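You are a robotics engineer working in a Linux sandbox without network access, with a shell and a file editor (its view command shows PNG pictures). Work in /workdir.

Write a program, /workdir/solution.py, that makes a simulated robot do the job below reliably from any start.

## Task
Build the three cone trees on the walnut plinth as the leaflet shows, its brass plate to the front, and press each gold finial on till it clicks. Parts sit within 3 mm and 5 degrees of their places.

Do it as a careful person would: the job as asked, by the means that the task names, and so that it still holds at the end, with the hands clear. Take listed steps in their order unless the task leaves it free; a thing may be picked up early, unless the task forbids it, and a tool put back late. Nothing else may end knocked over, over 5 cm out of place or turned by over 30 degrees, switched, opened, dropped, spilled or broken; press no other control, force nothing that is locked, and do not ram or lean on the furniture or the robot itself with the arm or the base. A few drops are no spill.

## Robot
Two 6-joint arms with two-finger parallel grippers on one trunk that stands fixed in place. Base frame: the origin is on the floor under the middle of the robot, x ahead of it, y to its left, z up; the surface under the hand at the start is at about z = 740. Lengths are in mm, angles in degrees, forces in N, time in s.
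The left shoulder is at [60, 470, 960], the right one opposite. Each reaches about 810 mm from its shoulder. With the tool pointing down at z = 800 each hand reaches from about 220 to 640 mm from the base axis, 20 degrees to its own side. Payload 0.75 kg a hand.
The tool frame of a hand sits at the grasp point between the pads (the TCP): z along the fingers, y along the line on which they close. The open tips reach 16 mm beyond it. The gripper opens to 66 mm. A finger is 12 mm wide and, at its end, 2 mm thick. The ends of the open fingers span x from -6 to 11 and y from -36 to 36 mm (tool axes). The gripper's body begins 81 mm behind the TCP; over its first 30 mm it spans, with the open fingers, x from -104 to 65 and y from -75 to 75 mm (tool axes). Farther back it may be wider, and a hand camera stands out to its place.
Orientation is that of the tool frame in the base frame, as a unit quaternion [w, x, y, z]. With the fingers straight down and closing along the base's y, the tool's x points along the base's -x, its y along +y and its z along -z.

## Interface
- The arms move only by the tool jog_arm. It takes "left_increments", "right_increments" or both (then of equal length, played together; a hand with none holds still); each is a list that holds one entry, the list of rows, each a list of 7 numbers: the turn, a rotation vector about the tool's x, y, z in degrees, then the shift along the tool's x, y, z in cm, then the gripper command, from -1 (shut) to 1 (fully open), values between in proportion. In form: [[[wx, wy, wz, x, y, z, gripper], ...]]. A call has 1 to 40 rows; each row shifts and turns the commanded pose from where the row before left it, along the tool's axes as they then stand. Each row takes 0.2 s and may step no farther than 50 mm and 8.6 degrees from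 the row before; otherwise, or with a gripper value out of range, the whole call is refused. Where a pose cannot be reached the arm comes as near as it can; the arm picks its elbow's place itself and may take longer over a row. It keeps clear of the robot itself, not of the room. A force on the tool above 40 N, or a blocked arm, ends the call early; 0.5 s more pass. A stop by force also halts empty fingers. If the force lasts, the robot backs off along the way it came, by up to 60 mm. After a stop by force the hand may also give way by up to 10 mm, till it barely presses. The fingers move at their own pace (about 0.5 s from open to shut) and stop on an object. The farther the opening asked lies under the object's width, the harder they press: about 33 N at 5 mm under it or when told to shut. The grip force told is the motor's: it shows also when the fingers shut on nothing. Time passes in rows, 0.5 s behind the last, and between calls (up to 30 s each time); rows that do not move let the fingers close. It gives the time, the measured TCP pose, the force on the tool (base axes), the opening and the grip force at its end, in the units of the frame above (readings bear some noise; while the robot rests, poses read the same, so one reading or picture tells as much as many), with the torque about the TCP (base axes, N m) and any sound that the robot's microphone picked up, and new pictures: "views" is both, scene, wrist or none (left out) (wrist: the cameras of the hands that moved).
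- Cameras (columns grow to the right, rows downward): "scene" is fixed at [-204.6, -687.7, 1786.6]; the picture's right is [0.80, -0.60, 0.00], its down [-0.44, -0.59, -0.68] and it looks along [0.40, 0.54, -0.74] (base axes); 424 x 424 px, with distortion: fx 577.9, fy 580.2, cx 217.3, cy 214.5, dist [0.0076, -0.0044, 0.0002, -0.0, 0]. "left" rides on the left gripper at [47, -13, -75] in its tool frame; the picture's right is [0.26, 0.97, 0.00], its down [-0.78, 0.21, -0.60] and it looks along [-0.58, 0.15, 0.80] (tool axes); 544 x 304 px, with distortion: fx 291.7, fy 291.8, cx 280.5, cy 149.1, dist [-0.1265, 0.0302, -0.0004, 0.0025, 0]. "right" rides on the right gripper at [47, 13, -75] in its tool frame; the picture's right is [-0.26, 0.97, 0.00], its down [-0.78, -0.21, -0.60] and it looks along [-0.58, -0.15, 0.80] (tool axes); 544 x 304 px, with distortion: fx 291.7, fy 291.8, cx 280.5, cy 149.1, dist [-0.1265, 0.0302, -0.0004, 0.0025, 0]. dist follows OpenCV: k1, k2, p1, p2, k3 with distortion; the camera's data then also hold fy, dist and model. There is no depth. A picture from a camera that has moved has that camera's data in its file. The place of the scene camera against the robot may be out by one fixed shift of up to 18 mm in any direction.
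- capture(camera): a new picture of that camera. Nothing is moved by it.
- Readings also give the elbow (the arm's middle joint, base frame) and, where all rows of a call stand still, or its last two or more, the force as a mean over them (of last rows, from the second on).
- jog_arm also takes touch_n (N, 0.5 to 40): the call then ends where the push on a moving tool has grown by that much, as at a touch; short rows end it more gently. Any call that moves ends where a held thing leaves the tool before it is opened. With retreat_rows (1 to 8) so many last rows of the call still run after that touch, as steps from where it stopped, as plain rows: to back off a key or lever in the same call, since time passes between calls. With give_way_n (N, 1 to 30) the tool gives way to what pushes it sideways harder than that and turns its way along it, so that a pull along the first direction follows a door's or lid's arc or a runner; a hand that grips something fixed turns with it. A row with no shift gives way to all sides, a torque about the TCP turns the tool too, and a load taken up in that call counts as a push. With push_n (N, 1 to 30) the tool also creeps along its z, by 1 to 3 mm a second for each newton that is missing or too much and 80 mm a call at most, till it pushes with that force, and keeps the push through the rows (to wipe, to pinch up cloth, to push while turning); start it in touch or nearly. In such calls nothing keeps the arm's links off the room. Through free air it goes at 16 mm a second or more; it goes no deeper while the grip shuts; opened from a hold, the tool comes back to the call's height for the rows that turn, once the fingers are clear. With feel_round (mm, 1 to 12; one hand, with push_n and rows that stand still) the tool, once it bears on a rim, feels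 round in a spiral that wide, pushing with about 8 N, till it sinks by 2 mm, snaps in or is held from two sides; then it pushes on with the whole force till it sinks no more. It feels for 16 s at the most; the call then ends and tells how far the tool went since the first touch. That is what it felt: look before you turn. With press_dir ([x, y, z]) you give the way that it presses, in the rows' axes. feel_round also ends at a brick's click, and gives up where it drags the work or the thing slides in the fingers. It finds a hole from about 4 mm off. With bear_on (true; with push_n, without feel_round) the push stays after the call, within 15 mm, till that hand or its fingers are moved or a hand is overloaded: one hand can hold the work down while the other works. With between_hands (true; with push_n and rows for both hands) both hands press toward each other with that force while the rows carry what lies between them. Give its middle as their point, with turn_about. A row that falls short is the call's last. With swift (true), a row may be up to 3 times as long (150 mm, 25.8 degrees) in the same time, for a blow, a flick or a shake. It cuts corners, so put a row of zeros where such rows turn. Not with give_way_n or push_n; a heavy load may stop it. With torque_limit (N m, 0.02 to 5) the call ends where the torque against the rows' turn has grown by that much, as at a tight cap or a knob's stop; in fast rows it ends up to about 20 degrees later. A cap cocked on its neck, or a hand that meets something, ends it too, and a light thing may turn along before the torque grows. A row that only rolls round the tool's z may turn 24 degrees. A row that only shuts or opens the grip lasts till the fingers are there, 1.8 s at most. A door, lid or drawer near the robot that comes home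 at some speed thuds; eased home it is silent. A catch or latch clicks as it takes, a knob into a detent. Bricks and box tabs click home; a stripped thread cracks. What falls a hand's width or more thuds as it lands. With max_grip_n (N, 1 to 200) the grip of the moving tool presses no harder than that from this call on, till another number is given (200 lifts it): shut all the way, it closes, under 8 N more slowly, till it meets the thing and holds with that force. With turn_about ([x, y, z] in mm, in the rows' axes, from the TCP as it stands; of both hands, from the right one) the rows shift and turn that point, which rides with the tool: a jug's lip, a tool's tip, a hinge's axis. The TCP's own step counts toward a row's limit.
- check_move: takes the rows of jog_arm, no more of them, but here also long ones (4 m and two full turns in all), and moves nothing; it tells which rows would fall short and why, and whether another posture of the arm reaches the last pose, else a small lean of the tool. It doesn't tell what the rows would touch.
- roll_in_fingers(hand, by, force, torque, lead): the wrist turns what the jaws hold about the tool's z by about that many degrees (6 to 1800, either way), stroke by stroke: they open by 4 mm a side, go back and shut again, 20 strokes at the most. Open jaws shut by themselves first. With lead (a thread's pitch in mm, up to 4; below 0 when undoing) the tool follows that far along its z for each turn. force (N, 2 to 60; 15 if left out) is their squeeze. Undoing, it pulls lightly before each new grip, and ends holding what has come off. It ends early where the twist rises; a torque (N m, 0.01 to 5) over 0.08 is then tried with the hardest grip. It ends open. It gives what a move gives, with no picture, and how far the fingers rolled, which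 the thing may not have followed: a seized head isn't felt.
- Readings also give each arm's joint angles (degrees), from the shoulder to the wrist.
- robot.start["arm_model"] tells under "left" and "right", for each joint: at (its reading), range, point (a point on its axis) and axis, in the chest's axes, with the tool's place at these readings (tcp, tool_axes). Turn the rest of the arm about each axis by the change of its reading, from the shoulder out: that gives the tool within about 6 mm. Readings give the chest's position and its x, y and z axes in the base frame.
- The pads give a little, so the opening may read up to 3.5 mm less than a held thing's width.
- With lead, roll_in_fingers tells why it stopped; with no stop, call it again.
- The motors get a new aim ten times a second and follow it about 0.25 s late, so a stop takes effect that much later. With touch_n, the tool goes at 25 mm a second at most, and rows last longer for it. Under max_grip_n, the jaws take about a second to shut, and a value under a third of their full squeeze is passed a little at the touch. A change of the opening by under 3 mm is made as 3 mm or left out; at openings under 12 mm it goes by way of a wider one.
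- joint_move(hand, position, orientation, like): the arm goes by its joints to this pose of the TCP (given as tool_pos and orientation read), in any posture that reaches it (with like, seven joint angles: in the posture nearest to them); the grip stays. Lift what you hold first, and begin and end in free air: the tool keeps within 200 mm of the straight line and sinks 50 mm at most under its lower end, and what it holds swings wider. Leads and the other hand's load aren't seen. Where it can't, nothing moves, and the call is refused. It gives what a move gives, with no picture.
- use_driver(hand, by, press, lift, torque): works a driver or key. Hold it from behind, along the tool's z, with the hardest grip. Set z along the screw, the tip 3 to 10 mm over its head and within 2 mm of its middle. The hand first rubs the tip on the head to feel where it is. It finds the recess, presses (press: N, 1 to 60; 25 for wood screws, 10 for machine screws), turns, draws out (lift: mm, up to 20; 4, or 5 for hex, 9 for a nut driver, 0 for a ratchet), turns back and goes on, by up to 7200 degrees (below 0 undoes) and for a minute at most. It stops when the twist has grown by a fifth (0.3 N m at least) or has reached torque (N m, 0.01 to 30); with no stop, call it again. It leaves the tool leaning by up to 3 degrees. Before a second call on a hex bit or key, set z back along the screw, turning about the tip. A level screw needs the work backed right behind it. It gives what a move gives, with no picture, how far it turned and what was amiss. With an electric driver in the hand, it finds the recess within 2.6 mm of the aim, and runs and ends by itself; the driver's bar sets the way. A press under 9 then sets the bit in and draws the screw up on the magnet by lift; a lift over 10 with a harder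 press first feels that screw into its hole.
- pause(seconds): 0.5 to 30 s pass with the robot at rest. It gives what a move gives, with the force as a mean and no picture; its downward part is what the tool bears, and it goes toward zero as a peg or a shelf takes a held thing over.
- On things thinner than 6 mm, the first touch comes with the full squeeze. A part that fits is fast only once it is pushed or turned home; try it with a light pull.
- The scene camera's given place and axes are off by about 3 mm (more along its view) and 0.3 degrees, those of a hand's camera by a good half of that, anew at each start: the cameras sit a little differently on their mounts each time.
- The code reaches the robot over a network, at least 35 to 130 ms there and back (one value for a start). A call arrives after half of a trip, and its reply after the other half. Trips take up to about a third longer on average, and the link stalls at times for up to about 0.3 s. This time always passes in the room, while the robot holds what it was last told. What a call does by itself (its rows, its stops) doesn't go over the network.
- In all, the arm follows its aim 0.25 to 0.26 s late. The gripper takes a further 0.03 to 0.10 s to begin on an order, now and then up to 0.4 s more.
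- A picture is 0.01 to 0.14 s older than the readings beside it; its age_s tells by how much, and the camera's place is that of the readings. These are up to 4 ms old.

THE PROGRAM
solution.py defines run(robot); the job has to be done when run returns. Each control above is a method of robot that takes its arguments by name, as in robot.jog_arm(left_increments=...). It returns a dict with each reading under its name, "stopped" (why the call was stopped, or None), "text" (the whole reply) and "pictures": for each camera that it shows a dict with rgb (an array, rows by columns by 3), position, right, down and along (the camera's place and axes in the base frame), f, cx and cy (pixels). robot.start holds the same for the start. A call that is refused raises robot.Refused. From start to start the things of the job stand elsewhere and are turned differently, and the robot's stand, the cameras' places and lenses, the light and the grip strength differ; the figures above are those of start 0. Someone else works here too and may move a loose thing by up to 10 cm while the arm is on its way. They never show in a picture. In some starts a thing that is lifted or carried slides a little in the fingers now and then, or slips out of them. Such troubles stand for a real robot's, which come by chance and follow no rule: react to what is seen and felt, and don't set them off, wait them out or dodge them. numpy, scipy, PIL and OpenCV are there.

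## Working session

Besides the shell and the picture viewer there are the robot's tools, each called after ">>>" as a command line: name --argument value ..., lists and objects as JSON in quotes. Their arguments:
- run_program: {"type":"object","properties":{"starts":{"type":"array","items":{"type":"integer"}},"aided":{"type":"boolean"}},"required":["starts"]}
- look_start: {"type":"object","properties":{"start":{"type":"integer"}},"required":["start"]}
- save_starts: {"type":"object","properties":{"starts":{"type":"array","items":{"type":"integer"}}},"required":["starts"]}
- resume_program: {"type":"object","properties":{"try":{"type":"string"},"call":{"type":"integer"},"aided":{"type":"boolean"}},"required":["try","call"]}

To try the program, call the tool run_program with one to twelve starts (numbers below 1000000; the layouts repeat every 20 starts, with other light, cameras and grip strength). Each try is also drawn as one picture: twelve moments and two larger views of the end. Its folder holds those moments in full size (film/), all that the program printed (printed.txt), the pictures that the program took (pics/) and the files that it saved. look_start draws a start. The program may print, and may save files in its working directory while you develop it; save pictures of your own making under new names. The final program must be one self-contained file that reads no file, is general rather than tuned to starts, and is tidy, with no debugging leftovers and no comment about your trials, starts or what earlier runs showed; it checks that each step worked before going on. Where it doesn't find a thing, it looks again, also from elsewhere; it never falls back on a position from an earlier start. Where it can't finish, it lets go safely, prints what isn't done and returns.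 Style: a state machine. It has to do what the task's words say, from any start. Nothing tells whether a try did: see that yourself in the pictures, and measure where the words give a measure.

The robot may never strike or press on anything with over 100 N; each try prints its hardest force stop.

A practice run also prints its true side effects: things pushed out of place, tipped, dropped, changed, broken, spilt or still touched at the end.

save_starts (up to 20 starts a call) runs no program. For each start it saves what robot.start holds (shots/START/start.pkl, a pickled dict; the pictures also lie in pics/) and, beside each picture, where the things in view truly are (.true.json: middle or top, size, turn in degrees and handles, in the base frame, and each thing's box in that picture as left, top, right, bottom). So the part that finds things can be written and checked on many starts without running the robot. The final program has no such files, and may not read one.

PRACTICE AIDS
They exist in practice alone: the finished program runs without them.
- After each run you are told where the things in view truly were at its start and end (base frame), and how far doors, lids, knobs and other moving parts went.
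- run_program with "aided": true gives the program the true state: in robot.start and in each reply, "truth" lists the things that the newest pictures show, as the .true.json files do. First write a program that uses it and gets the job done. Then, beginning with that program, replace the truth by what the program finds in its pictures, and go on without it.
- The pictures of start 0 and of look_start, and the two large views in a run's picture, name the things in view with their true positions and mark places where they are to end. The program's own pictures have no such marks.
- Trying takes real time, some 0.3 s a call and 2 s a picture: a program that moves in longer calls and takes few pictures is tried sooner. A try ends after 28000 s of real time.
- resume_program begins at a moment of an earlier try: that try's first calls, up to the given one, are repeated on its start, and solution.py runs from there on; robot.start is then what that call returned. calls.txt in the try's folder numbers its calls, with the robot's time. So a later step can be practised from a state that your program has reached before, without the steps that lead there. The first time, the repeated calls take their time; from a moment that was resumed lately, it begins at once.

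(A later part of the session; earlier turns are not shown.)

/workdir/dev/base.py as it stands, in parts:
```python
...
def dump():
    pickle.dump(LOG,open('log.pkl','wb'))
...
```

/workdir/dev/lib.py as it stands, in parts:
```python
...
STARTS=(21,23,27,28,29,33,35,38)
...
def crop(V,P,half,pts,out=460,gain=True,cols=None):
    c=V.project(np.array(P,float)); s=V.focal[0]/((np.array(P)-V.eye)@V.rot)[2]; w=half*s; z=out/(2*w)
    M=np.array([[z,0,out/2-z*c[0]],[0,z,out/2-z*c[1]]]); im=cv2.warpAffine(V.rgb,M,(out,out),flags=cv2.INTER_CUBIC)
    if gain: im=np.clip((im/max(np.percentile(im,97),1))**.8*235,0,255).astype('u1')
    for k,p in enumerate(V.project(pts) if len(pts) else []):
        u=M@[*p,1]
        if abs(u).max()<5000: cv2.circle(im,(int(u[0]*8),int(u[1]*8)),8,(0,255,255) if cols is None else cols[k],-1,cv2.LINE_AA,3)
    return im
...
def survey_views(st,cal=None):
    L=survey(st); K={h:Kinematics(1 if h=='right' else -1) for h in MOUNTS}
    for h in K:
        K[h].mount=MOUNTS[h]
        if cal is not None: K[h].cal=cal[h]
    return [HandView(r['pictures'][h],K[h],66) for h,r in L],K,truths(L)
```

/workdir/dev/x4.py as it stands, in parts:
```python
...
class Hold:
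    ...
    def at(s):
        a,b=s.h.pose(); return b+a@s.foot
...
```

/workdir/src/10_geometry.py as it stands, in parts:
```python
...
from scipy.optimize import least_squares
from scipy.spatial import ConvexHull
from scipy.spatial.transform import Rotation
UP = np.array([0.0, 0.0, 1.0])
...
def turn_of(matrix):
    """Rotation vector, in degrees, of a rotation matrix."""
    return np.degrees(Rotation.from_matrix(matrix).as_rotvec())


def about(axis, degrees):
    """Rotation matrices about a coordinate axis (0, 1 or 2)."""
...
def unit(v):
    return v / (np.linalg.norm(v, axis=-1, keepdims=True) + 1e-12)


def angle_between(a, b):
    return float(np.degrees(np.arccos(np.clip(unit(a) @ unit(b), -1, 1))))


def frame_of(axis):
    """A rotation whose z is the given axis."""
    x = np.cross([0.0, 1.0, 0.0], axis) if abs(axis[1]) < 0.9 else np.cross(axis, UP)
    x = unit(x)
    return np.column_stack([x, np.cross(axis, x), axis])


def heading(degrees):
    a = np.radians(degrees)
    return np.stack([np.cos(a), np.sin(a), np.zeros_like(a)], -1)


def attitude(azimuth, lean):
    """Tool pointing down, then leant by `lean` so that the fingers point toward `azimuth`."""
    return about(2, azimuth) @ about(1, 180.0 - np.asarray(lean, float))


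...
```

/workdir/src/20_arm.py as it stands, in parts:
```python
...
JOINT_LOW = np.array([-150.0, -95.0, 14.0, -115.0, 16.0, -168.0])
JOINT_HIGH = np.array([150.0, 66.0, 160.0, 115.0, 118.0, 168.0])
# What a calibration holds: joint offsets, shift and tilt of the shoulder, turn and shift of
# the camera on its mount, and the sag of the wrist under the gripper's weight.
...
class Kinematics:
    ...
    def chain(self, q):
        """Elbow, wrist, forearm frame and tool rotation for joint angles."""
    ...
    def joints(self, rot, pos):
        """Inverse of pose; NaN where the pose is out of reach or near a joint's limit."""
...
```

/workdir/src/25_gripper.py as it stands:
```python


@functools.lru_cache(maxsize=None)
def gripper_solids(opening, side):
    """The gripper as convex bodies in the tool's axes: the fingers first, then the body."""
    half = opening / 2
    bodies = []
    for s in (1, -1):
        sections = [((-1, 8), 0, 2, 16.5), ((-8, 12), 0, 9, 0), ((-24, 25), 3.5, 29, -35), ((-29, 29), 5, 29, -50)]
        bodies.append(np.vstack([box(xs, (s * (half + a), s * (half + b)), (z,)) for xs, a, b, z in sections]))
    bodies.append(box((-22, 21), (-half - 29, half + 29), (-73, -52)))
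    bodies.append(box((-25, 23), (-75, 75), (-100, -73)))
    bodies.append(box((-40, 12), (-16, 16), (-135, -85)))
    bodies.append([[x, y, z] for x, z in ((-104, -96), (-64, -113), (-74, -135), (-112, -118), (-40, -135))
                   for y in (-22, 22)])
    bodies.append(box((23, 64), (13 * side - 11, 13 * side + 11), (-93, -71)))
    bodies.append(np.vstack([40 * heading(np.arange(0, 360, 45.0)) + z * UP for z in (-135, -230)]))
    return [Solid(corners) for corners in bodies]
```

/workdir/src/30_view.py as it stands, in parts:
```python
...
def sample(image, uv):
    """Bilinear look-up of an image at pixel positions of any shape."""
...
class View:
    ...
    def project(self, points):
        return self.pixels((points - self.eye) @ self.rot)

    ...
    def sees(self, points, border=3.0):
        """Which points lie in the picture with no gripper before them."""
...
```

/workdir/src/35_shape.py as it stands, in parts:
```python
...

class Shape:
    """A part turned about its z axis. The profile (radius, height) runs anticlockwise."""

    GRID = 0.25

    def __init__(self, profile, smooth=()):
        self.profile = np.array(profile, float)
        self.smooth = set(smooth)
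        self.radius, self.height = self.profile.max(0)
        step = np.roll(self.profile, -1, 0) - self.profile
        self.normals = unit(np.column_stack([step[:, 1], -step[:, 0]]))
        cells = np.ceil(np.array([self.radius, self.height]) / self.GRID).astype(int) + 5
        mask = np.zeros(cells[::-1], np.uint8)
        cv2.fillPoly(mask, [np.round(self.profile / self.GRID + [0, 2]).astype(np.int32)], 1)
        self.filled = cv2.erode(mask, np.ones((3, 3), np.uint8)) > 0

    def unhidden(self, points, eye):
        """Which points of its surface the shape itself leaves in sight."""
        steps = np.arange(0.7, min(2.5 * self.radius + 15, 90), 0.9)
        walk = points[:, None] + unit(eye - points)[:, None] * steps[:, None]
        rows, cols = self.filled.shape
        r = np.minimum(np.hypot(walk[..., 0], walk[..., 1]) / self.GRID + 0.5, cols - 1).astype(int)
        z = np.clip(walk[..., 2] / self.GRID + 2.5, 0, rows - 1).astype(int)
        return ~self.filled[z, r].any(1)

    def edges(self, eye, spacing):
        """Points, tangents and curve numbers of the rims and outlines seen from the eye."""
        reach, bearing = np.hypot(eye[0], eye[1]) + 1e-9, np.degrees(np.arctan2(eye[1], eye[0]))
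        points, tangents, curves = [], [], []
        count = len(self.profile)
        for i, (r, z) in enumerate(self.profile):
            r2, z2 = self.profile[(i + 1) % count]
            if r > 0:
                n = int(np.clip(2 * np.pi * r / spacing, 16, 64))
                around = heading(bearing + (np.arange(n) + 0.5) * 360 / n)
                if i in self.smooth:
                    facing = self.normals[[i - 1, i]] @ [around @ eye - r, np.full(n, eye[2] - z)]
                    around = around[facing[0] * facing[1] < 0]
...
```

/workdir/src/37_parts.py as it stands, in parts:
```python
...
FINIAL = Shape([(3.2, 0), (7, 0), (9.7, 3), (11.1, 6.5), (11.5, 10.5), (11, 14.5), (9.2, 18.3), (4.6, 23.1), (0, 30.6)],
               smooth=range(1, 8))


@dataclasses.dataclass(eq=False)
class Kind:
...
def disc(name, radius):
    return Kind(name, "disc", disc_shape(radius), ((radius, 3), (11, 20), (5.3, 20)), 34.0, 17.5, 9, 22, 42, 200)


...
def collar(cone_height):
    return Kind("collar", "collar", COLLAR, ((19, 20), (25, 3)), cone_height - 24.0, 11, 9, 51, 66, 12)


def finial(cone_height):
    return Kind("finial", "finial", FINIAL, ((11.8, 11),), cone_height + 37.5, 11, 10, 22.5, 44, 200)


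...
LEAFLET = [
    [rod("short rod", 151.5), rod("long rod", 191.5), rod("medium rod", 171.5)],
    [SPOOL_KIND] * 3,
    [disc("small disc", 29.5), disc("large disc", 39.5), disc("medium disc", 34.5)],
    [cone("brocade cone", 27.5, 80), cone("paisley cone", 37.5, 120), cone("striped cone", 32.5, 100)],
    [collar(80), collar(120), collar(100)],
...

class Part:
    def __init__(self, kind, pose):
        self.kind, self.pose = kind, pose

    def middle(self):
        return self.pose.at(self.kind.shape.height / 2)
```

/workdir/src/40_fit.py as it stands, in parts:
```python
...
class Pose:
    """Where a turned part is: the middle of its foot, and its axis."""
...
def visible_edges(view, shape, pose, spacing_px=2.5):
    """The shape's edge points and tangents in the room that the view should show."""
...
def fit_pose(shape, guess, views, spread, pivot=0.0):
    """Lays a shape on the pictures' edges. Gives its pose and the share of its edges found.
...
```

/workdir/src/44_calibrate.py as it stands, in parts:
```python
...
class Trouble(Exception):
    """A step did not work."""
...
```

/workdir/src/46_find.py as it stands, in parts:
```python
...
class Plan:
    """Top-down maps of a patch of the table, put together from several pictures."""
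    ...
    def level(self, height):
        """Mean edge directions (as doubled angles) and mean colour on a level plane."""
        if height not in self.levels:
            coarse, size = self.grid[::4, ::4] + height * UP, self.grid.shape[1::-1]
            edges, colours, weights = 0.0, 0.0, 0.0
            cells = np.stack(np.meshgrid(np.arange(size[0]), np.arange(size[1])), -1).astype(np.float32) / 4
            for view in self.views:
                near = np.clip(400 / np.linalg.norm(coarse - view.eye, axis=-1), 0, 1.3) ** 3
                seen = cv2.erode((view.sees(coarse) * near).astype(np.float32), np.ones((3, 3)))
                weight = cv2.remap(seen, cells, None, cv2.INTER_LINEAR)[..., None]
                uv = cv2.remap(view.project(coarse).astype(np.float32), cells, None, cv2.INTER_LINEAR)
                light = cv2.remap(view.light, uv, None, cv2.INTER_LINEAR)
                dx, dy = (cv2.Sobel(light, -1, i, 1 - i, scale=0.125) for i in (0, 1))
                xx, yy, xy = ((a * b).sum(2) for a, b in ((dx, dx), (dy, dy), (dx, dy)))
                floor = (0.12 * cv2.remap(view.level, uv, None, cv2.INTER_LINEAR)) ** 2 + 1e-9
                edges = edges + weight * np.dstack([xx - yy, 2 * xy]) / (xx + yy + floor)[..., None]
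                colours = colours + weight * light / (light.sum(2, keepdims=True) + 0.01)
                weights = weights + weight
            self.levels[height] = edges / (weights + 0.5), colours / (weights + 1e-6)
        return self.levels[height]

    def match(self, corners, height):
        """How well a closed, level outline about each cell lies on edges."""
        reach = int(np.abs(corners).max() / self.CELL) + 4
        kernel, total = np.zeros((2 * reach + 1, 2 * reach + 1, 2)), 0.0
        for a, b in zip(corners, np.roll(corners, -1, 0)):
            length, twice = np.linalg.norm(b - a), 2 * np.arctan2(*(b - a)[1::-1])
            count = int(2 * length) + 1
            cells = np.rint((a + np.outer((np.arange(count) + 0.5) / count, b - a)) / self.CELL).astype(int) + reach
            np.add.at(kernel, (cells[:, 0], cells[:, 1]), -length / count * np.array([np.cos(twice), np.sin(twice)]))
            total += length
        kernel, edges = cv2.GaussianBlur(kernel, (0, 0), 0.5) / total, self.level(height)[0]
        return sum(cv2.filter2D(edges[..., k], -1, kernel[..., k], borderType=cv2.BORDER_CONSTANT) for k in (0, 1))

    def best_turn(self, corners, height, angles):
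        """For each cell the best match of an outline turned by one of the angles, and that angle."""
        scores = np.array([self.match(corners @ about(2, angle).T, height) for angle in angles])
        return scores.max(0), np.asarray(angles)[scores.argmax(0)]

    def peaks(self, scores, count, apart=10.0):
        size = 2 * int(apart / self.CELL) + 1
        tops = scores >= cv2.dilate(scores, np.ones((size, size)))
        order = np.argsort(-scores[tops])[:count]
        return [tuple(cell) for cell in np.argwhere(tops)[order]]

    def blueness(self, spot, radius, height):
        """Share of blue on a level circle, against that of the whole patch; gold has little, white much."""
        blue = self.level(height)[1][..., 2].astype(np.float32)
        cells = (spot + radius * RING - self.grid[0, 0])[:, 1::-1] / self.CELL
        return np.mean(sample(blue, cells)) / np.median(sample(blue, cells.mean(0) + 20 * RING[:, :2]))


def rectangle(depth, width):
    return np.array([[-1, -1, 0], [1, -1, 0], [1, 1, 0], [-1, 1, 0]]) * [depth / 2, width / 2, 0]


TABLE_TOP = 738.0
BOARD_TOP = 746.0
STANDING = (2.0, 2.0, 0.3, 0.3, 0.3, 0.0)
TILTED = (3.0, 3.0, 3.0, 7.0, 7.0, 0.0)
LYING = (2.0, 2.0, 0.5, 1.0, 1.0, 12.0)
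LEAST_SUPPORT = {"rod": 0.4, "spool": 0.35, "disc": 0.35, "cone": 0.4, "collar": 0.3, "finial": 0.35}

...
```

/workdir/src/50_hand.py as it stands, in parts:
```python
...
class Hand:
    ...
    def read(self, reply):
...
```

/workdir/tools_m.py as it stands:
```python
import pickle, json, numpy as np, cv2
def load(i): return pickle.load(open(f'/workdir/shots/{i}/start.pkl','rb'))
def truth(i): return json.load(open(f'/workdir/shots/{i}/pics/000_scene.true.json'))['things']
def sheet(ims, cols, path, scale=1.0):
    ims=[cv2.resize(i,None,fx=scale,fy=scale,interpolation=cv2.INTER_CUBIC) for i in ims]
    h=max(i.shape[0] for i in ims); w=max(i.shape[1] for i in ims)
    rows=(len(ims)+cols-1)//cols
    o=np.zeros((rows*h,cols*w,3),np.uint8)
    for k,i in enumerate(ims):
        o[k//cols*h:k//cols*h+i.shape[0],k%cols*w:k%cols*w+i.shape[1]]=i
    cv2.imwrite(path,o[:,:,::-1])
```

View /workdir/tmp/a.png

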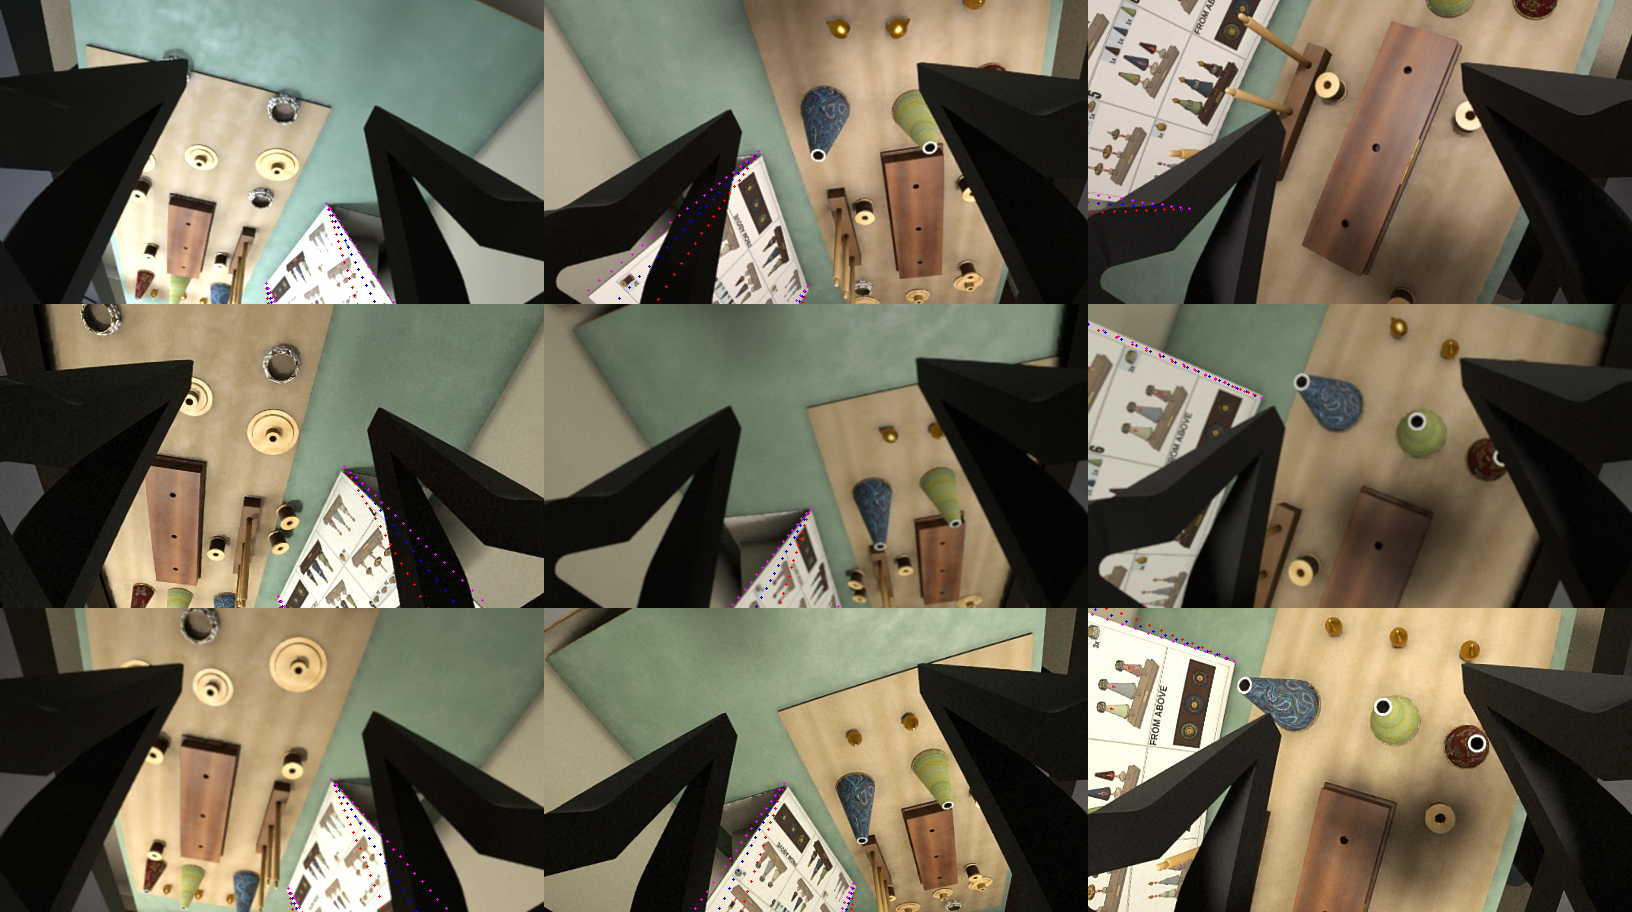

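```bash
cd /workdir
python3 - <<'E'
s=open('src/35_shape.py').read()
s=s.replace('''        self.filled = cv2.erode(mask, np.ones((3, 3), np.uint8)) > 0
''','''        self.filled = cv2.erode(mask, np.ones((3, 3), np.uint8)) > 0
        self.outline = self.profile[1:-1]
        solid = np.vstack([[0, 0], self.outline, [0, self.height]])
        mask = np.ones((2 * int(self.height + 2 * FAR), 2 * int(self.radius + FAR)), np.uint8)
        cv2.fillPoly(mask, [np.round(2 * (solid + [0, FAR])).astype(np.int32)], 0)
        self.gaps = cv2.distanceTransform(mask, cv2.DIST_L2, 5) / 2

    def distance(self, radius, height):
        """How far points lie outside the shape with its bore filled in, up to FAR."""
        rows, cols = self.gaps.shape
        return self.gaps[np.clip(2 * (height + FAR) + 0.5, 0, rows - 1).astype(int),
                         np.minimum(2 * radius + 0.5, cols - 1).astype(int)]

    def surface(self, spacing=9.0):
        """Points spread over the outside."""
        points = []
        for (r, z), (r2, z2) in zip(self.outline, np.vstack([self.outline[1:], [0, self.height]])):
            for t in np.arange(0, 1, spacing / max(np.hypot(r2 - r, z2 - z), spacing)):
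                radius = r + t * (r2 - r)
                around = heading(np.linspace(0, 360, int(7 * radius / spacing) + 3, endpoint=False))
                points.append(radius * around + (z + t * (z2 - z)) * UP)
        return np.vstack(points + [self.height * UP])
''').replace('''class Shape:''','''FAR = 30.0


class Shape:''')
open('src/35_shape.py','w').write(s)
s=open('src/25_gripper.py').read()
s+='''

@functools.lru_cache(maxsize=None)
def gripper_points(opening, side):
    """Points spread over the gripper's outside: those of the fingers, and those of the body."""
    solids, groups = gripper_solids(opening, side), []
    for solid in solids:
        triangles = solid.corners[ConvexHull(solid.corners).simplices]
        shares = np.array([[a, b, 24 - a - b] for a in range(25) for b in range(25 - a)]) / 24
        points = (shares @ triangles).reshape(-1, 3)
        points = points[np.unique(np.floor(points / 10), axis=0, return_index=True)[1]]
        points = points[np.min([other.distance(points) for other in solids], 0) > -1]
        groups.append(np.vstack([solid.corners, points]))
    return np.vstack(groups[:2]), np.vstack(groups[2:])
'''
open('src/25_gripper.py','w').write(s)
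s=open('src/37_parts.py').read()
s=s[:s.index('class Part:')]+'''class Part:
    def __init__(self, kind, pose):
        self.kind, self.pose = kind, pose

    def middle(self):
        return self.pose.at(self.kind.shape.height / 2)

    def bounds(self):
        ends = np.array([self.pose.foot, self.pose.at(self.kind.shape.height)])
        girth = self.kind.shape.radius * np.sqrt(np.maximum(1 - self.pose.axis ** 2, 0))
        return ends.min(0) - girth, ends.max(0) + girth

    def distance(self, points):
        offsets = points - self.pose.foot
        height = offsets @ self.pose.axis
        radius = np.sqrt(np.maximum((offsets ** 2).sum(-1) - height ** 2, 0))
        return self.kind.shape.distance(radius, height)


class Block:
    """A box that the hands keep away from."""

    def __init__(self, middle, size, rot=np.eye(3)):
        self.middle, self.half, self.rot = np.array(middle, float), np.array(size) / 2, rot

    def bounds(self):
        reach = np.abs(self.rot) @ self.half
        return self.middle - reach, self.middle + reach

    def distance(self, points):
        return np.linalg.norm(np.maximum(np.abs((points - self.middle) @ self.rot) - self.half, 0), axis=-1)
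'''
s=s.replace('34.0, 17.5, 9, 22, 42, 200','34.0, 19.5, 9, 22, 42, 200').replace('24.0, 11, 9, 51','24.0, 12, 9, 51').replace('37.5, 11, 10, 22.5','37.5, 12, 10, 22.5')
open('src/37_parts.py','w').write(s)

s=open('src/46_find.py').read()
s=s[:s.index('LEAST_SUPPORT')]+'''TABLE_AREA = (180.0, -640.0), (780.0, 640.0)
LEAST_MATCH = {"spool": 0.42, "disc": 0.42, "cone": 0.4, "collar": 0.3, "finial": 0.3}
LEAST_SUPPORT = {"rod": 0.28, "spool": 0.38, "disc": 0.38, "cone": 0.4, "collar": 0.3, "finial": 0.38}


def nearest_views(views, point, count=6):
    return sorted((view for view in views if view.sees(point)), key=lambda view: np.linalg.norm(view.eye - point))[:count]


def resting_pose(kind, spot, views):
    """The way that a part rests at a spot, and how well the pictures bear it out."""
    shape, standing = kind.shape, Pose(spot * [1, 1, 0] + BOARD_TOP * UP)
    pivot = kind.grip if kind.role == "finial" else shape.height / 2
    views = nearest_views(views, standing.at(pivot))
    fits = [fit_pose(shape, standing, views, STANDING, pivot)]
    if kind.role == "finial":
        for axis in heading(np.arange(0, 360, 45.0)):
            fits.append(fit_pose(shape, Pose(standing.at(shape.radius) - pivot * axis, axis), views, LYING, pivot))
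    else:
        pose, support = fit_pose(shape, Pose(standing.at(-2)), views, TILTED, pivot)
        if pose.foot[2] < BOARD_TOP - 0.5 and (angle_between(pose.axis, UP) > 5 or pose.foot[2] < TABLE_TOP + 3):
            fits.append((pose, support - 0.02))
    return max(fits, key=lambda fit: fit[1])


def find_upright(plan, kind, known, wanted):
    """Up to so many further parts of a kind that stand (finials may lie) clear of the known ones."""
    scores = np.mean([plan.match(radius * RING, BOARD_TOP + height) for radius, height in kind.rings], 0)
    found = []
    for cell in plan.peaks(scores, 14):
        spot = plan.grid[cell] + (BOARD_TOP + 10) * UP
        if len(found) == wanted or scores[cell] < LEAST_MATCH[kind.role]:
            break
        if any(thing.distance(spot) < min(kind.shape.radius - 6, 10) for thing in known + found):
            continue
        if kind.role == "finial" and plan.blueness(spot, 7, BOARD_TOP + 11) > 0.5:
            continue
        pose, support = resting_pose(kind, spot, plan.views)
        if support > LEAST_SUPPORT[kind.role]:
            found.append(Part(kind, pose))
    return found


def find_rack(plan, plinth):
    """The rack and the rods that stand in it."""
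    scores, angles = plan.best_turn(rectangle(30, 200), BOARD_TOP + 25, np.arange(-20.0, 21))
    scores[plinth.distance(plan.grid + PLINTH_TOP * UP) < 15] = 0
    cell = plan.peaks(scores, 1)[0]
    if scores[cell] < 0.4:
        raise Trouble("the rack was not found")
    rack = Block(plan.grid[cell] + (BOARD_TOP + 12.5) * UP, (32, 202, 25), about(2, angles[cell]))
    fits = []
    for offset in (-70, 0, 70):
        guess = Pose(rack.middle + offset * rack.rot[:, 1] - 12.5 * UP)
        views = nearest_views(plan.views, guess.at(135), 8)
        fits.append([fit_pose(kind.shape, guess, views, (2, 2, 0.2, 0.7, 0.7, 0)) for kind in LEAFLET[0]])
    order = max(itertools.permutations(range(3)), key=lambda slots: sum(fits[s][i][1] for i, s in enumerate(slots)))
    return rack, [Part(LEAFLET[0][i], fits[s][i][0]) for i, s in enumerate(order) if fits[s][i][1] > LEAST_SUPPORT["rod"]]


def find_leaflet(plan, rack):
    """The leaflet on its stand, which leans back behind the rack."""
    scores, angles = plan.best_turn(rectangle(0, 420), TABLE_TOP, np.arange(-25.0, 26))
    behind = plan.grid - rack.middle
    scores[(behind[..., 0] < 75) | (behind[..., 0] > 200) | (np.abs(behind[..., 1]) > 200)] = 0
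    cell = plan.peaks(scores, 1)[0]
    rot = about(2, angles[cell]) @ about(1, 22)
    return Block(plan.grid[cell] + TABLE_TOP * UP + rot @ [48, 0, 160], (100, 520, 360), rot)
'''
open('src/46_find.py','w').write(s)
E
cat > src/55_scene.py <<'E'


# ----------------------------------------------------------------------------- the work place

ROBOT_BODY = [Block((0, 0, 810), (352, 1400, 50)), Block((60, 470, 900), (130, 130, 220)),
              Block((60, -470, 900), (130, 130, 220))]


class Scene:
    """What is known of the table: the plinth with its trees, the loose parts and what else stands there."""

    def __init__(self, holes):
        self.holes = np.array(holes[:3]) * [1, 1, 0] + PLINTH_TOP * UP
        self.trees = [[], [], []]
        self.loose = []
        self.fixtures = []

    def plinth(self):
        across = unit(self.holes[2] - self.holes[0])
        rot = np.column_stack([np.cross(across, UP), across, UP])
        return Block(self.holes[1] - 14 * UP, (98, 328, 28), rot)

    def things(self):
        return [self.plinth()] + self.fixtures + self.loose + [part for tree in self.trees for part in tree]

    def missing(self, role):
        """The kinds of that role whose parts are neither built in nor known to lie somewhere."""
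        kinds = [kind for step in LEAFLET for kind in step if kind.role == role]
        for part in self.things():
            same = [kind for kind in kinds if isinstance(part, Part) and kind.name == part.kind.name]
            if same:
                kinds.remove(same[0])
        return kinds

    def take_stock(self, plan):
        """Adds the missing parts that the plan shows."""
        for role in ("cone", "spool", "disc", "collar", "finial"):
            kinds = self.missing(role)
            for name in dict.fromkeys(kind.name for kind in kinds):
                same = [kind for kind in kinds if kind.name == name]
                self.loose += find_upright(plan, same[0], self.things(), len(same))


def gaps(points, things):
    """The distance of points from the nearest of some things, up to FAR."""
    flat = points.reshape(-1, 3)
    x, y, z = np.ascontiguousarray(flat.T)
    gap = np.full(len(flat), FAR)
    for thing in things:
        low, high = thing.bounds()
        near = np.flatnonzero((z < high[2] + FAR) & (y > low[1] - FAR) & (y < high[1] + FAR))
        near = near[(x[near] > low[0] - FAR) & (x[near] < high[0] + FAR)]
        if len(near):
            gap[near] = np.minimum(gap[near], thing.distance(flat[near]))
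    return gap.reshape(points.shape[:-1])


def arm_blocks(kin, q):
    """Boxes round an arm's hand and forearm."""
    elbow, wrist, fore, _ = kin.chain(q)
    rot, pos = kin.pose(q)
    return [Block(pos + rot @ [-22, 0, -115], (180, 150, 264), rot), Block((elbow + wrist) / 2, (100, 100, 400), fore)]


class Space:
    """How much room one hand has among the things, at a given opening and with its load."""

    def __init__(self, kin, things, opening, load=None):
        self.kin, self.things = kin, things
        self.fingers, self.body = gripper_points(round(opening), kin.side)
        if load is not None:
            carried = load.kind.shape.surface() @ frame_of(load.pose.axis).T + load.pose.foot
            self.fingers = np.vstack([self.fingers, carried])

    def measure(self, q):
        """For each posture the least gap to any thing, and the lowest point of fingers and load."""
        rot, pos = self.kin.pose(q)
        elbow, wrist, _, _ = self.kin.chain(q)
        fingers, body = (points @ np.swapaxes(rot, 1, 2) + pos[:, None] for points in (self.fingers, self.body))
        forearm = wrist[:, None] + np.linspace(0, 0.8, 7)[:, None] * (elbow - wrist)[:, None]
        forearm = (forearm[:, :, None] + 45 * np.vstack([np.eye(3), -np.eye(3)])).reshape(len(q), -1, 3)
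        gap = gaps(np.concatenate([fingers, body, forearm], 1), self.things).min(1)
        return np.minimum(gap, body[..., 2].min(1) - BOARD_TOP), fingers[..., 2].min(1)

    def room(self, q):
        gap, lowest = self.measure(q)
        return np.minimum(gap, lowest - BOARD_TOP)

    def along(self, rots, places, floor=BOARD_TOP):
        """For ways of tool poses (way, pose), the joint angles and each way's least gap; -1 if barred."""
        q = self.kin.joints(rots, places)
        fine = ((q > JOINT_LOW + 3) & (q < JOINT_HIGH - 3)).all((1, 2))
        least = np.full(len(q), -1.0)
        if fine.any():
            gap, lowest = (v.reshape(-1, q.shape[1]).min(1) for v in self.measure(q[fine].reshape(-1, 6)))
            least[fine] = np.where(lowest > floor + 1, gap, -1)
        return q, least

    def route(self, start, goal, margin):
        """Corners of a free way in joint space, or None."""
        ends = np.array([start, goal])
        rots, places = self.kin.pose(ends)
        slack = np.minimum(self.room(ends), margin) - 1.5
        nodes = [ends, self.high_postures()]
        for rot, pos in zip(rots, places):
            inward = unit((self.kin.shoulder - pos) * [1, 1, 0])
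            shifts = [up * UP + back * way for up in (0, 50, 110, 190, 270) for way in (-rot[:, 2], inward)
                      for back in (0, 60, 140)]
            nodes.append(self.kin.joints(rot, pos + np.unique(shifts, axis=0)))
        nodes = np.vstack(nodes)
        nodes = np.vstack([ends, nodes[2:][~np.isnan(nodes[2:]).any(1)]])

        def free(q):
            reach = np.linalg.norm(self.kin.pose(q)[1][:, None] - places, axis=-1)
            return self.room(q) >= np.minimum((slack + 0.1 * reach).min(1), margin)

        nodes = nodes[free(nodes) | (np.arange(len(nodes)) < 2)]
        cost = np.linalg.norm((nodes[:, None] - nodes) * JOINT_LEVERS, axis=-1) + 25
        checked = set()
        for _ in range(250):
            before = dijkstra(cost, indices=1, return_predecessors=True)[1]
            if before[0] < 0:
                return None
            path = [0]
            while path[-1] != 1:
                path.append(before[path[-1]])
            for a, b in zip(path, path[1:]):
                if (a, b) not in checked:
                    t = np.linspace(0, 1, int(cost[a, b] / 12) + 2)[1:-1, None]
                    if not free(nodes[a] + t * (nodes[b] - nodes[a])).all():
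                        cost[a, b] = cost[b, a] = 0
                        break
                    checked.add((a, b))
            else:
                return nodes[path[1:]]
        return None

    def high_postures(self):
        azimuth, lean, x, y, z = np.random.default_rng(0).uniform(
            (-30, -10, 230, -480, 1000), (100, 50, 500, 60, 1150), (90, 5)).T
        side = self.kin.side
        return self.kin.joints(attitude(side * azimuth, lean), np.column_stack([x, side * y, z]))
E
python3 - <<'E'
s=open('/workdir/src/20_arm.py').read()
s=s.replace('''# What a calibration holds''','''JOINT_LEVERS = np.array([9.0, 9.0, 7.0, 3.5, 4.0, 2.5])
# What a calibration holds''')
open('/workdir/src/20_arm.py','w').write(s)
s=open('/workdir/src/10_geometry.py').read()
s=s.replace('from scipy.spatial import ConvexHull','from scipy.sparse.csgraph import dijkstra\nfrom scipy.spatial import ConvexHull')
open('/workdir/src/10_geometry.py','w').write(s)
E
cat > dev/t10.py <<'E'
exec(open('/workdir/dev/lib.py').read())
CALS=pickle.load(open('/workdir/tmp/cals.pkl','rb')); OUT={}
for st in STARTS:
    V,K,T=survey_views(st,CALS[st]); t0=time.time(); M=Plan(V,*TABLE_AREA); S=Scene(CALS[st]['holes'])
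    rack,rods=find_rack(M,S.plinth()); S.fixtures=[rack,find_leaflet(M,rack)]; S.loose+=rods; S.take_stock(M)
    print(st,len(S.loose),'%.1fs'%(time.time()-t0),[(p.kind.name,round(angle_between(p.pose.axis,UP)),round(p.pose.foot[2])) for p in S.loose if angle_between(p.pose.axis,UP)>1.5],[(t['name'],t['tilt']) for t in T if t['tilt']])
    OUT[st]=(S.holes,[(b.middle,2*b.half,b.rot) for b in S.fixtures],[(p.kind.name,p.pose.foot,p.pose.axis) for p in S.loose])
pickle.dump(OUT,open('/workdir/tmp/scenes.pkl','wb'))
print([len(x) for x in gripper_points(66,1)])
E
python3 dev/t10.py
```

```text
21 18 16.1s [('finial', 90, 757), ('finial', 90, 757)] [('gold finial', 90), ('gold finial', 90)]
23 18 12.5s [('collar', 6, 743), ('finial', 90, 757)] []
27 18 17.0s [('spool', 13, 745), ('collar', 10, 743)] [('wooden spool', 14), ('daisy collar', 12), ('wooden spool', 17), ('gold finial', 90)]
28 18 14.0s [('collar', 11, 744), ('finial', 90, 757)] [('daisy collar', 12)]
29 18 12.9s [] []
33 18 13.1s [('finial', 90, 757)] [('gold finial', 90)]
35 18 12.0s [] []
38 18 20.6s [] []
[250, 1222]
```

```bash
cd /workdir && cat > dev/t11.py <<'E'
exec(open('/workdir/dev/lib.py').read())
CALS=pickle.load(open('/workdir/tmp/cals.pkl','rb')); SC=pickle.load(open('/workdir/tmp/scenes.pkl','rb')); ims=[]
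KINDS={k.name:k for s in LEAFLET for k in s}
for st,name,sel in ((27,'finial',None),(27,'spool',[1,2]),(23,'collar',None)):
    V,K,T=survey_views(st,CALS[st]); print([(t['centre'],t['tilt'],t['yaw']) for t in T if name in t['name']])
    for i,(n,f,a) in enumerate([x for x in SC[st][2] if x[0]==name]):
        if sel and i not in sel: continue
        k=KINDS[n]; P=Pose(f,a); print(n,f,a)
        if name=='collar' and a[2]>.999: continue
        for v in nearest_views(V,P.at(11),6): ims.append(crop(v,P.at(k.shape.height/2),k.shape.radius*1.3+6,visible_edges(v,k.shape,P,4)[0],out=250))
        while len(ims)%6: ims.append(ims[-1]*0)
sheet(ims,6,'/workdir/tmp/a.png')
E
python3 dev/t11.py
```

```text
[([432.0, -293.0, 757.0], 90, 51.0), ([355.0, -280.0, 761.0], 0, -90.0), ([265.0, -280.0, 761.0], 0, -90.0)]
finial [ 363.17 -278.53  746.11] [ 0. -0.  1.]
finial [ 273.3  -278.34  746.2 ] [-0. -0.  1.]
finial [ 436.36 -287.49  746.24] [0. 0. 1.]
[([557.0, 168.0, 760.0], 14, -27.0), ([554.0, 96.0, 761.0], 17, -54.0), ([437.0, 59.0, 763.0], 0, 1.0)]
spool [564.19  98.21 745.98] [0.01 0.   1.  ]
spool [561.78 169.95 744.67] [ 0.22 -0.01  0.98]
[([555.0, 360.0, 756.0], 0, -90.0), ([466.0, 390.0, 756.0], 0, -45.0), ([369.0, 333.0, 756.0], 0, -2.0)]
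collar [471.53 391.43 745.45] [-0.  0.  1.]
collar [559.01 360.11 742.55] [0.1  0.03 0.99]
collar [372.72 333.39 745.8 ] [0. 0. 1.]
```

View /workdir/tmp/a.png

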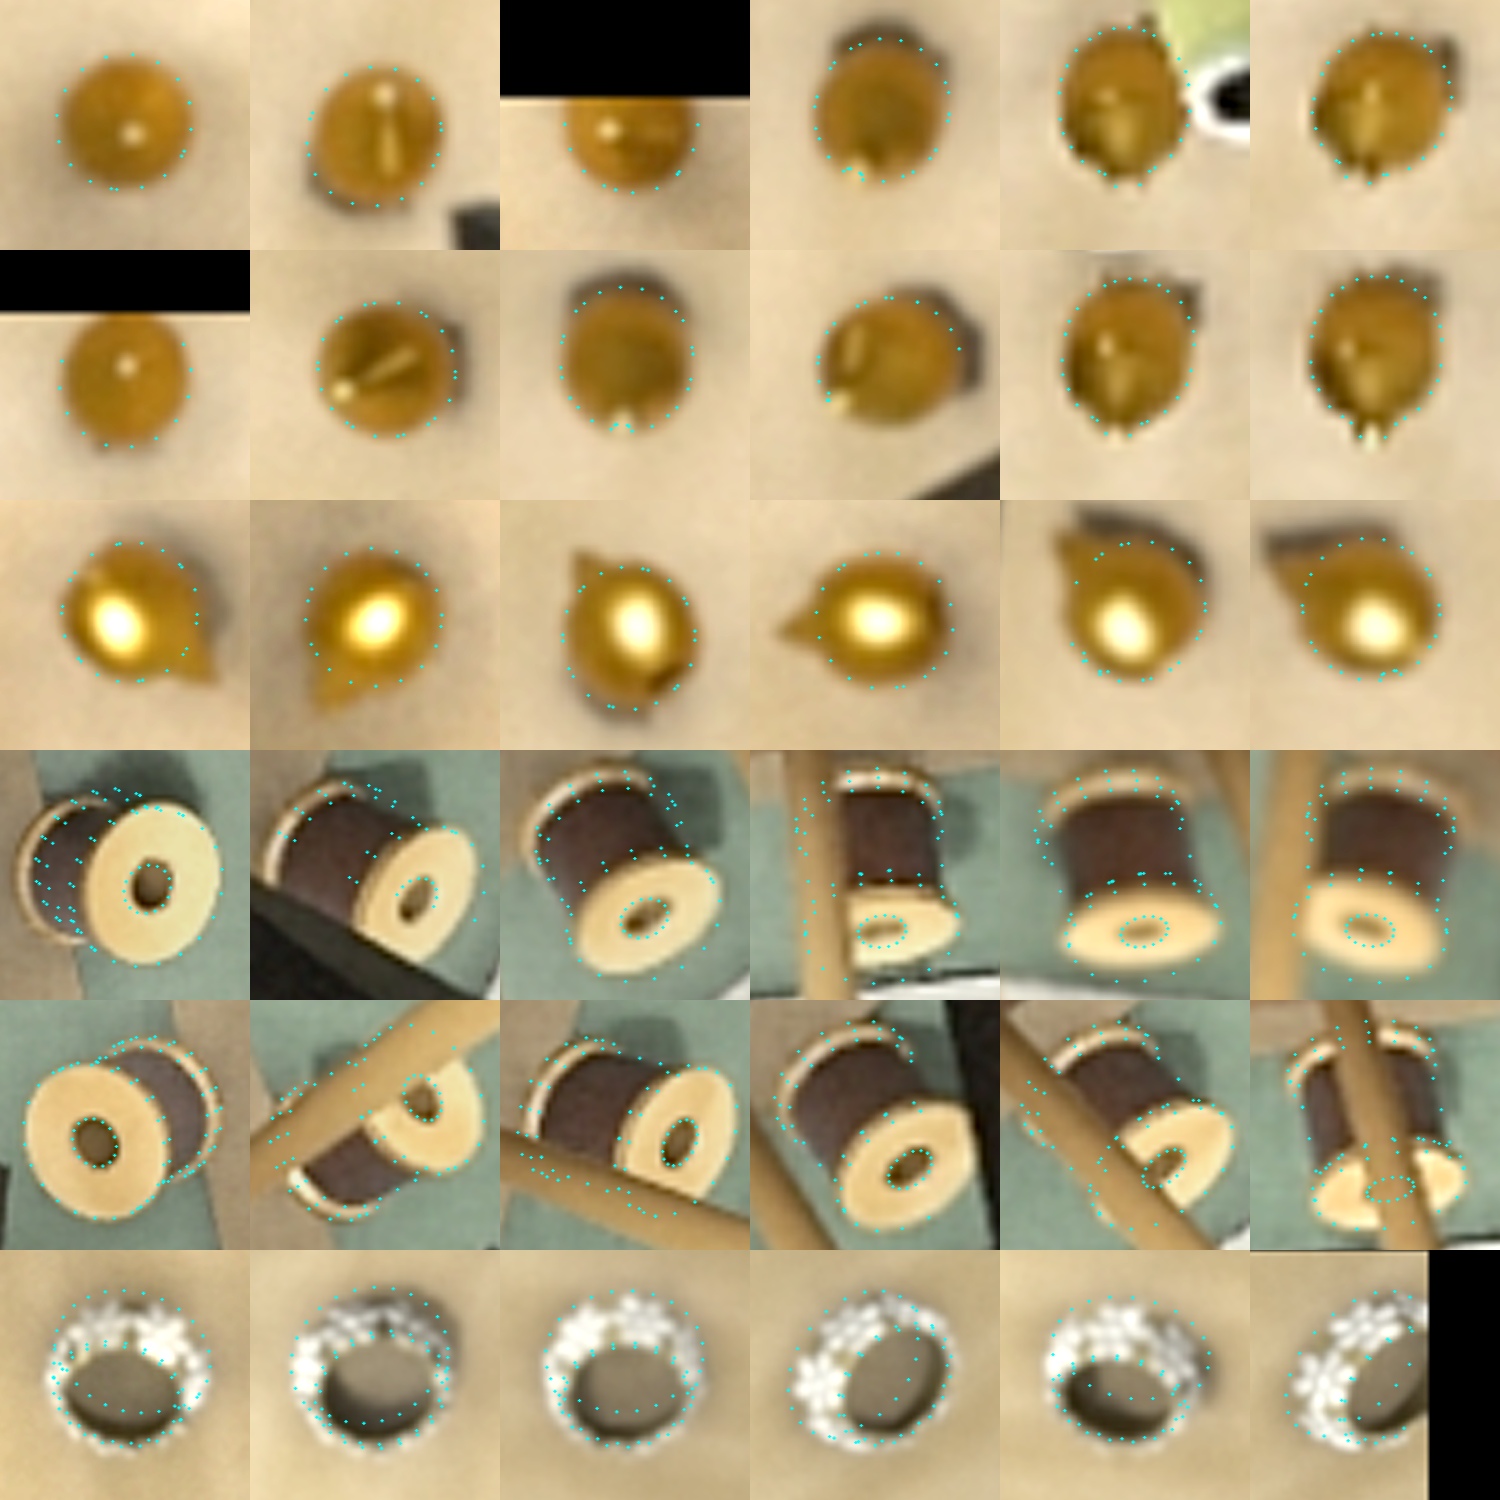

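```bash
cd /workdir && python3 - <<'E'
s=open('src/46_find.py').read()
a=s.index('    def blueness('); b=s.index('def rectangle(')
s=s[:a].rstrip()+'\n\n\n'+s[b:]
s=s.replace('''        """Mean edge directions (as doubled angles) and mean colour on a level plane."""''','''        """Mean edge directions, as doubled angles, on a level plane."""''')
s=s.replace('edges, colours, weights = 0.0, 0.0, 0.0','edges, weights = 0.0, 0.0').replace('''                colours = colours + weight * light / (light.sum(2, keepdims=True) + 0.01)
''','').replace('edges / (weights + 0.5), colours / (weights + 1e-6)','edges / (weights + 0.5)').replace('self.level(height)[0]','self.level(height)')
s=s.replace('TILTED = (3.0, 3.0, 3.0, 7.0, 7.0, 0.0)','TILTED = (2.5, 2.5, 2.0, 3.5, 3.5, 0.0)').replace('LYING = (2.0, 2.0, 0.5, 1.0, 1.0, 12.0)','LYING = (1.5, 1.5, 0.5, 1.0, 1.0, 6.0)')
a=s.index('def resting_pose('); b=s.index('def find_upright(')
s=s[:a]+'''def gold(view, points, middle):
    """How golden (0 to 1) points look: gold has far less blue than what lies round the middle."""
    light = sample(view.light, view.project(np.vstack([middle + 26 * RING, points])))
    blue = light[:, 2] / (light.sum(1) + 0.003)
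    return np.clip(1 - blue[len(RING):] / np.median(blue[:len(RING)]), 0, 1)


def finial_pose(standing, views):
    """A finial stands, unless its gold spike shows beside the ball."""
    ball = standing.at(BALL)
    axes = heading(np.arange(0, 360, 7.5))
    golden, counts = 0.0, 0.5
    for view in views:
        spikes = ball + 14.5 * axes
        clear = view.sees(spikes) & (np.linalg.norm(np.cross(spikes - ball, unit(ball - view.eye)), axis=1) > 12.8)
        golden, counts = golden + clear * gold(view, spikes, ball), counts + clear
    if np.max(golden / counts) < 0.35:
        return standing
    axis = unit(np.maximum(golden / counts - 0.25, 0) ** 2 @ axes)
    return Pose(ball - BALL * axis, axis)


def resting_pose(kind, spot, views, board):
    """The way that a part rests with its top over a spot, and how well the pictures bear it out."""
    shape, spot = kind.shape, spot * [1, 1, 0]
    local = (spot - board.middle) @ board.rot
    beyond = np.abs(local[:2]) - board.half[:2]
    outward = board.rot[:, beyond.argmax()] * np.sign(local[beyond.argmax()])
    views = nearest_views(views, spot + (BOARD_TOP + shape.height / 2) * UP)
    if kind.role == "finial":
        standing = Pose(spot + (BOARD_TOP if beyond.max() < 0 else TABLE_TOP) * UP)
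        standing, _ = fit_pose(BALL_SHAPE, standing, views, STANDING)
        if not views or np.mean([gold(view, standing.at(BALL) + 6 * RING, standing.at(BALL)) for view in views]) < 0.5:
            return standing, 0.0
        guess = finial_pose(standing, views)
        return fit_pose(shape, guess, views, STANDING if guess.axis[2] > 0.5 else LYING, BALL)
    fits = []
    if beyond.max() < 3:
        fits.append(fit_pose(shape, Pose(spot + BOARD_TOP * UP), views, STANDING))
    if beyond.max() > shape.radius - 3:
        fits.append(fit_pose(shape, Pose(spot + TABLE_TOP * UP), views, STANDING))
    if 0 < beyond.max() < shape.radius + 12:
        axis = unit(UP + outward * 8 / (1.4 * shape.radius + 5))
        guess = Pose(spot + (BOARD_TOP - 2.5) * UP - shape.height * axis * [1, 1, 0], axis)
        fits.append(fit_pose(shape, guess, views, TILTED, shape.height))
    return max(fits, key=lambda fit: fit[1])


'''+s[b:]
s=s.replace('def find_upright(plan, kind, known, wanted)','def find_upright(plan, kind, board, known, wanted)').replace('resting_pose(kind, spot, plan.views)','resting_pose(kind, spot, plan.views, board)')
s=s.replace('''        if kind.role == "finial" and plan.blueness(spot, 7, BOARD_TOP + 11) > 0.5:
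            continue
''','')
s=s.replace('''def find_rack(''','''def find_board(plan):
    scores, angles = plan.best_turn(rectangle(380, 900), BOARD_TOP, np.arange(-6, 6.1, 0.5))
    cell = plan.peaks(scores, 1)[0]
    return Block(plan.grid[cell] + (BOARD_TOP - 4) * UP, (380, 900, 8), about(2, angles[cell]))


def find_rack(''')
open('src/46_find.py','w').write(s)
s=open('src/37_parts.py').read()
s=s.replace('''               smooth=range(1, 8))
''','''               smooth=range(1, 8))
BALL = 11.0
BALL_SHAPE = Shape([(11.3 * np.sin(a), BALL - BALL * np.cos(a)) for a in np.linspace(0, np.pi, 9)], smooth=range(9))
''')
open('src/37_parts.py','w').write(s)
s=open('src/55_scene.py').read()
s=s.replace('''    def __init__(self, holes):
''','''    def __init__(self, holes, plan):
''').replace('''        self.loose = []
        self.fixtures = []
''','''        self.board = find_board(plan)
        rack, self.loose = find_rack(plan, self.plinth())
        self.fixtures = [rack, find_leaflet(plan, rack)]
        self.take_stock(plan)
''').replace('same[0], self.things()','same[0], self.board, self.things()')
open('src/55_scene.py','w').write(s)
E
cat > dev/t10.py <<'E'
exec(open('/workdir/dev/lib.py').read())
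CALS=pickle.load(open('/workdir/tmp/cals.pkl','rb')); OUT={}
for st in STARTS:
    V,K,T=survey_views(st,CALS[st]); t0=time.time(); M=Plan(V,*TABLE_AREA); S=Scene(CALS[st]['holes'],M)
    print(st,len(S.loose),'%.1fs'%(time.time()-t0),(S.board.middle-S.holes[1])[:2],'%.1f'%turn_of(S.board.rot)[2],[(p.kind.name,round(angle_between(p.pose.axis,UP)),round(np.degrees(np.arctan2(*p.pose.axis[1::-1])))) for p in S.loose if angle_between(p.pose.axis,UP)>1.5],[(t['name'],t['tilt'],t['yaw']) for t in T if t['tilt']])
    OUT[st]=(S.holes,[(b.middle,2*b.half,b.rot) for b in [S.board]+S.fixtures],[(p.kind.name,p.pose.foot,p.pose.axis) for p in S.loose])
pickle.dump(OUT,open('/workdir/tmp/scenes.pkl','wb'))
E
python3 dev/t10.py
```

```text
21 18 13.5s [-0.84 -0.72] 0.5 [('finial', 90, -38), ('finial', 90, -153)] [('gold finial', 90, 51.0), ('gold finial', 90, -63.0)]
23 18 12.1s [-0.1  -0.21] 0.0 [('finial', 90, -59)] []
27 18 16.5s [11.15  0.31] 0.0 [('spool', 13, -1), ('collar', 10, 109), ('finial', 90, -39)] [('wooden spool', 14, -27.0), ('daisy collar', 12, -165.0), ('wooden spool', 17, -54.0), ('gold finial', 90, 51.0)]
28 18 12.1s [20.48  0.41] 0.0 [('collar', 15, 94), ('finial', 90, 45)] [('daisy collar', 12, -39.0)]
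29 18 11.1s [ 0.51 -0.07] 0.0 [] []
33 18 11.5s [-0.45 -0.1 ] 0.0 [('finial', 90, -60)] [('gold finial', 90, 30.0)]
35 18 11.5s [-0.95  0.27] 0.0 [] []
38 18 11.9s [-0.62 -0.06] 0.0 [] []
```

```bash
cd /workdir && python3 - <<'E'
s=open('src/46_find.py').read()
s=s.replace('''    scores, angles = plan.best_turn(rectangle(380, 900), BOARD_TOP, np.arange(-6, 6.1, 0.5))
''','''    """The board under the parts, by the three edges that the robot's stand cannot hide."""
    scores, angles = plan.best_turn(rectangle(380, 900)[[0, 1, 2, 3, 2, 1]], BOARD_TOP, np.arange(-6, 6.1, 0.5))
''')
open('src/46_find.py','w').write(s)
E
python3 dev/t10.py | cut -c1-150
```

```text
21 18 11.6s [-0.84 -0.72] 0.5 [('finial', 90, -38), ('finial', 90, -153)] [('gold finial', 90, 51.0), ('gold finial', 90, -63.0)]
23 18 11.1s [-0.1  -0.21] 0.0 [('finial', 90, -59)] []
27 18 11.2s [-0.85  0.31] 0.0 [('spool', 17, 0), ('spool', 13, -1), ('collar', 10, 109), ('finial', 90, -39)] [('wooden spool', 14, -27.0), ('daisy co
28 18 11.4s [0.48 0.41] -0.5 [('collar', 15, 95), ('finial', 90, 45)] [('daisy collar', 12, -39.0)]
29 18 10.8s [ 0.51 -0.07] 0.0 [] []
33 18 11.0s [-0.45 -0.1 ] 0.0 [('finial', 90, -60)] [('gold finial', 90, 30.0)]
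35 18 10.4s [-0.95  0.27] 0.0 [] []
38 18 11.0s [-0.62 -0.06] 0.0 [] []
```

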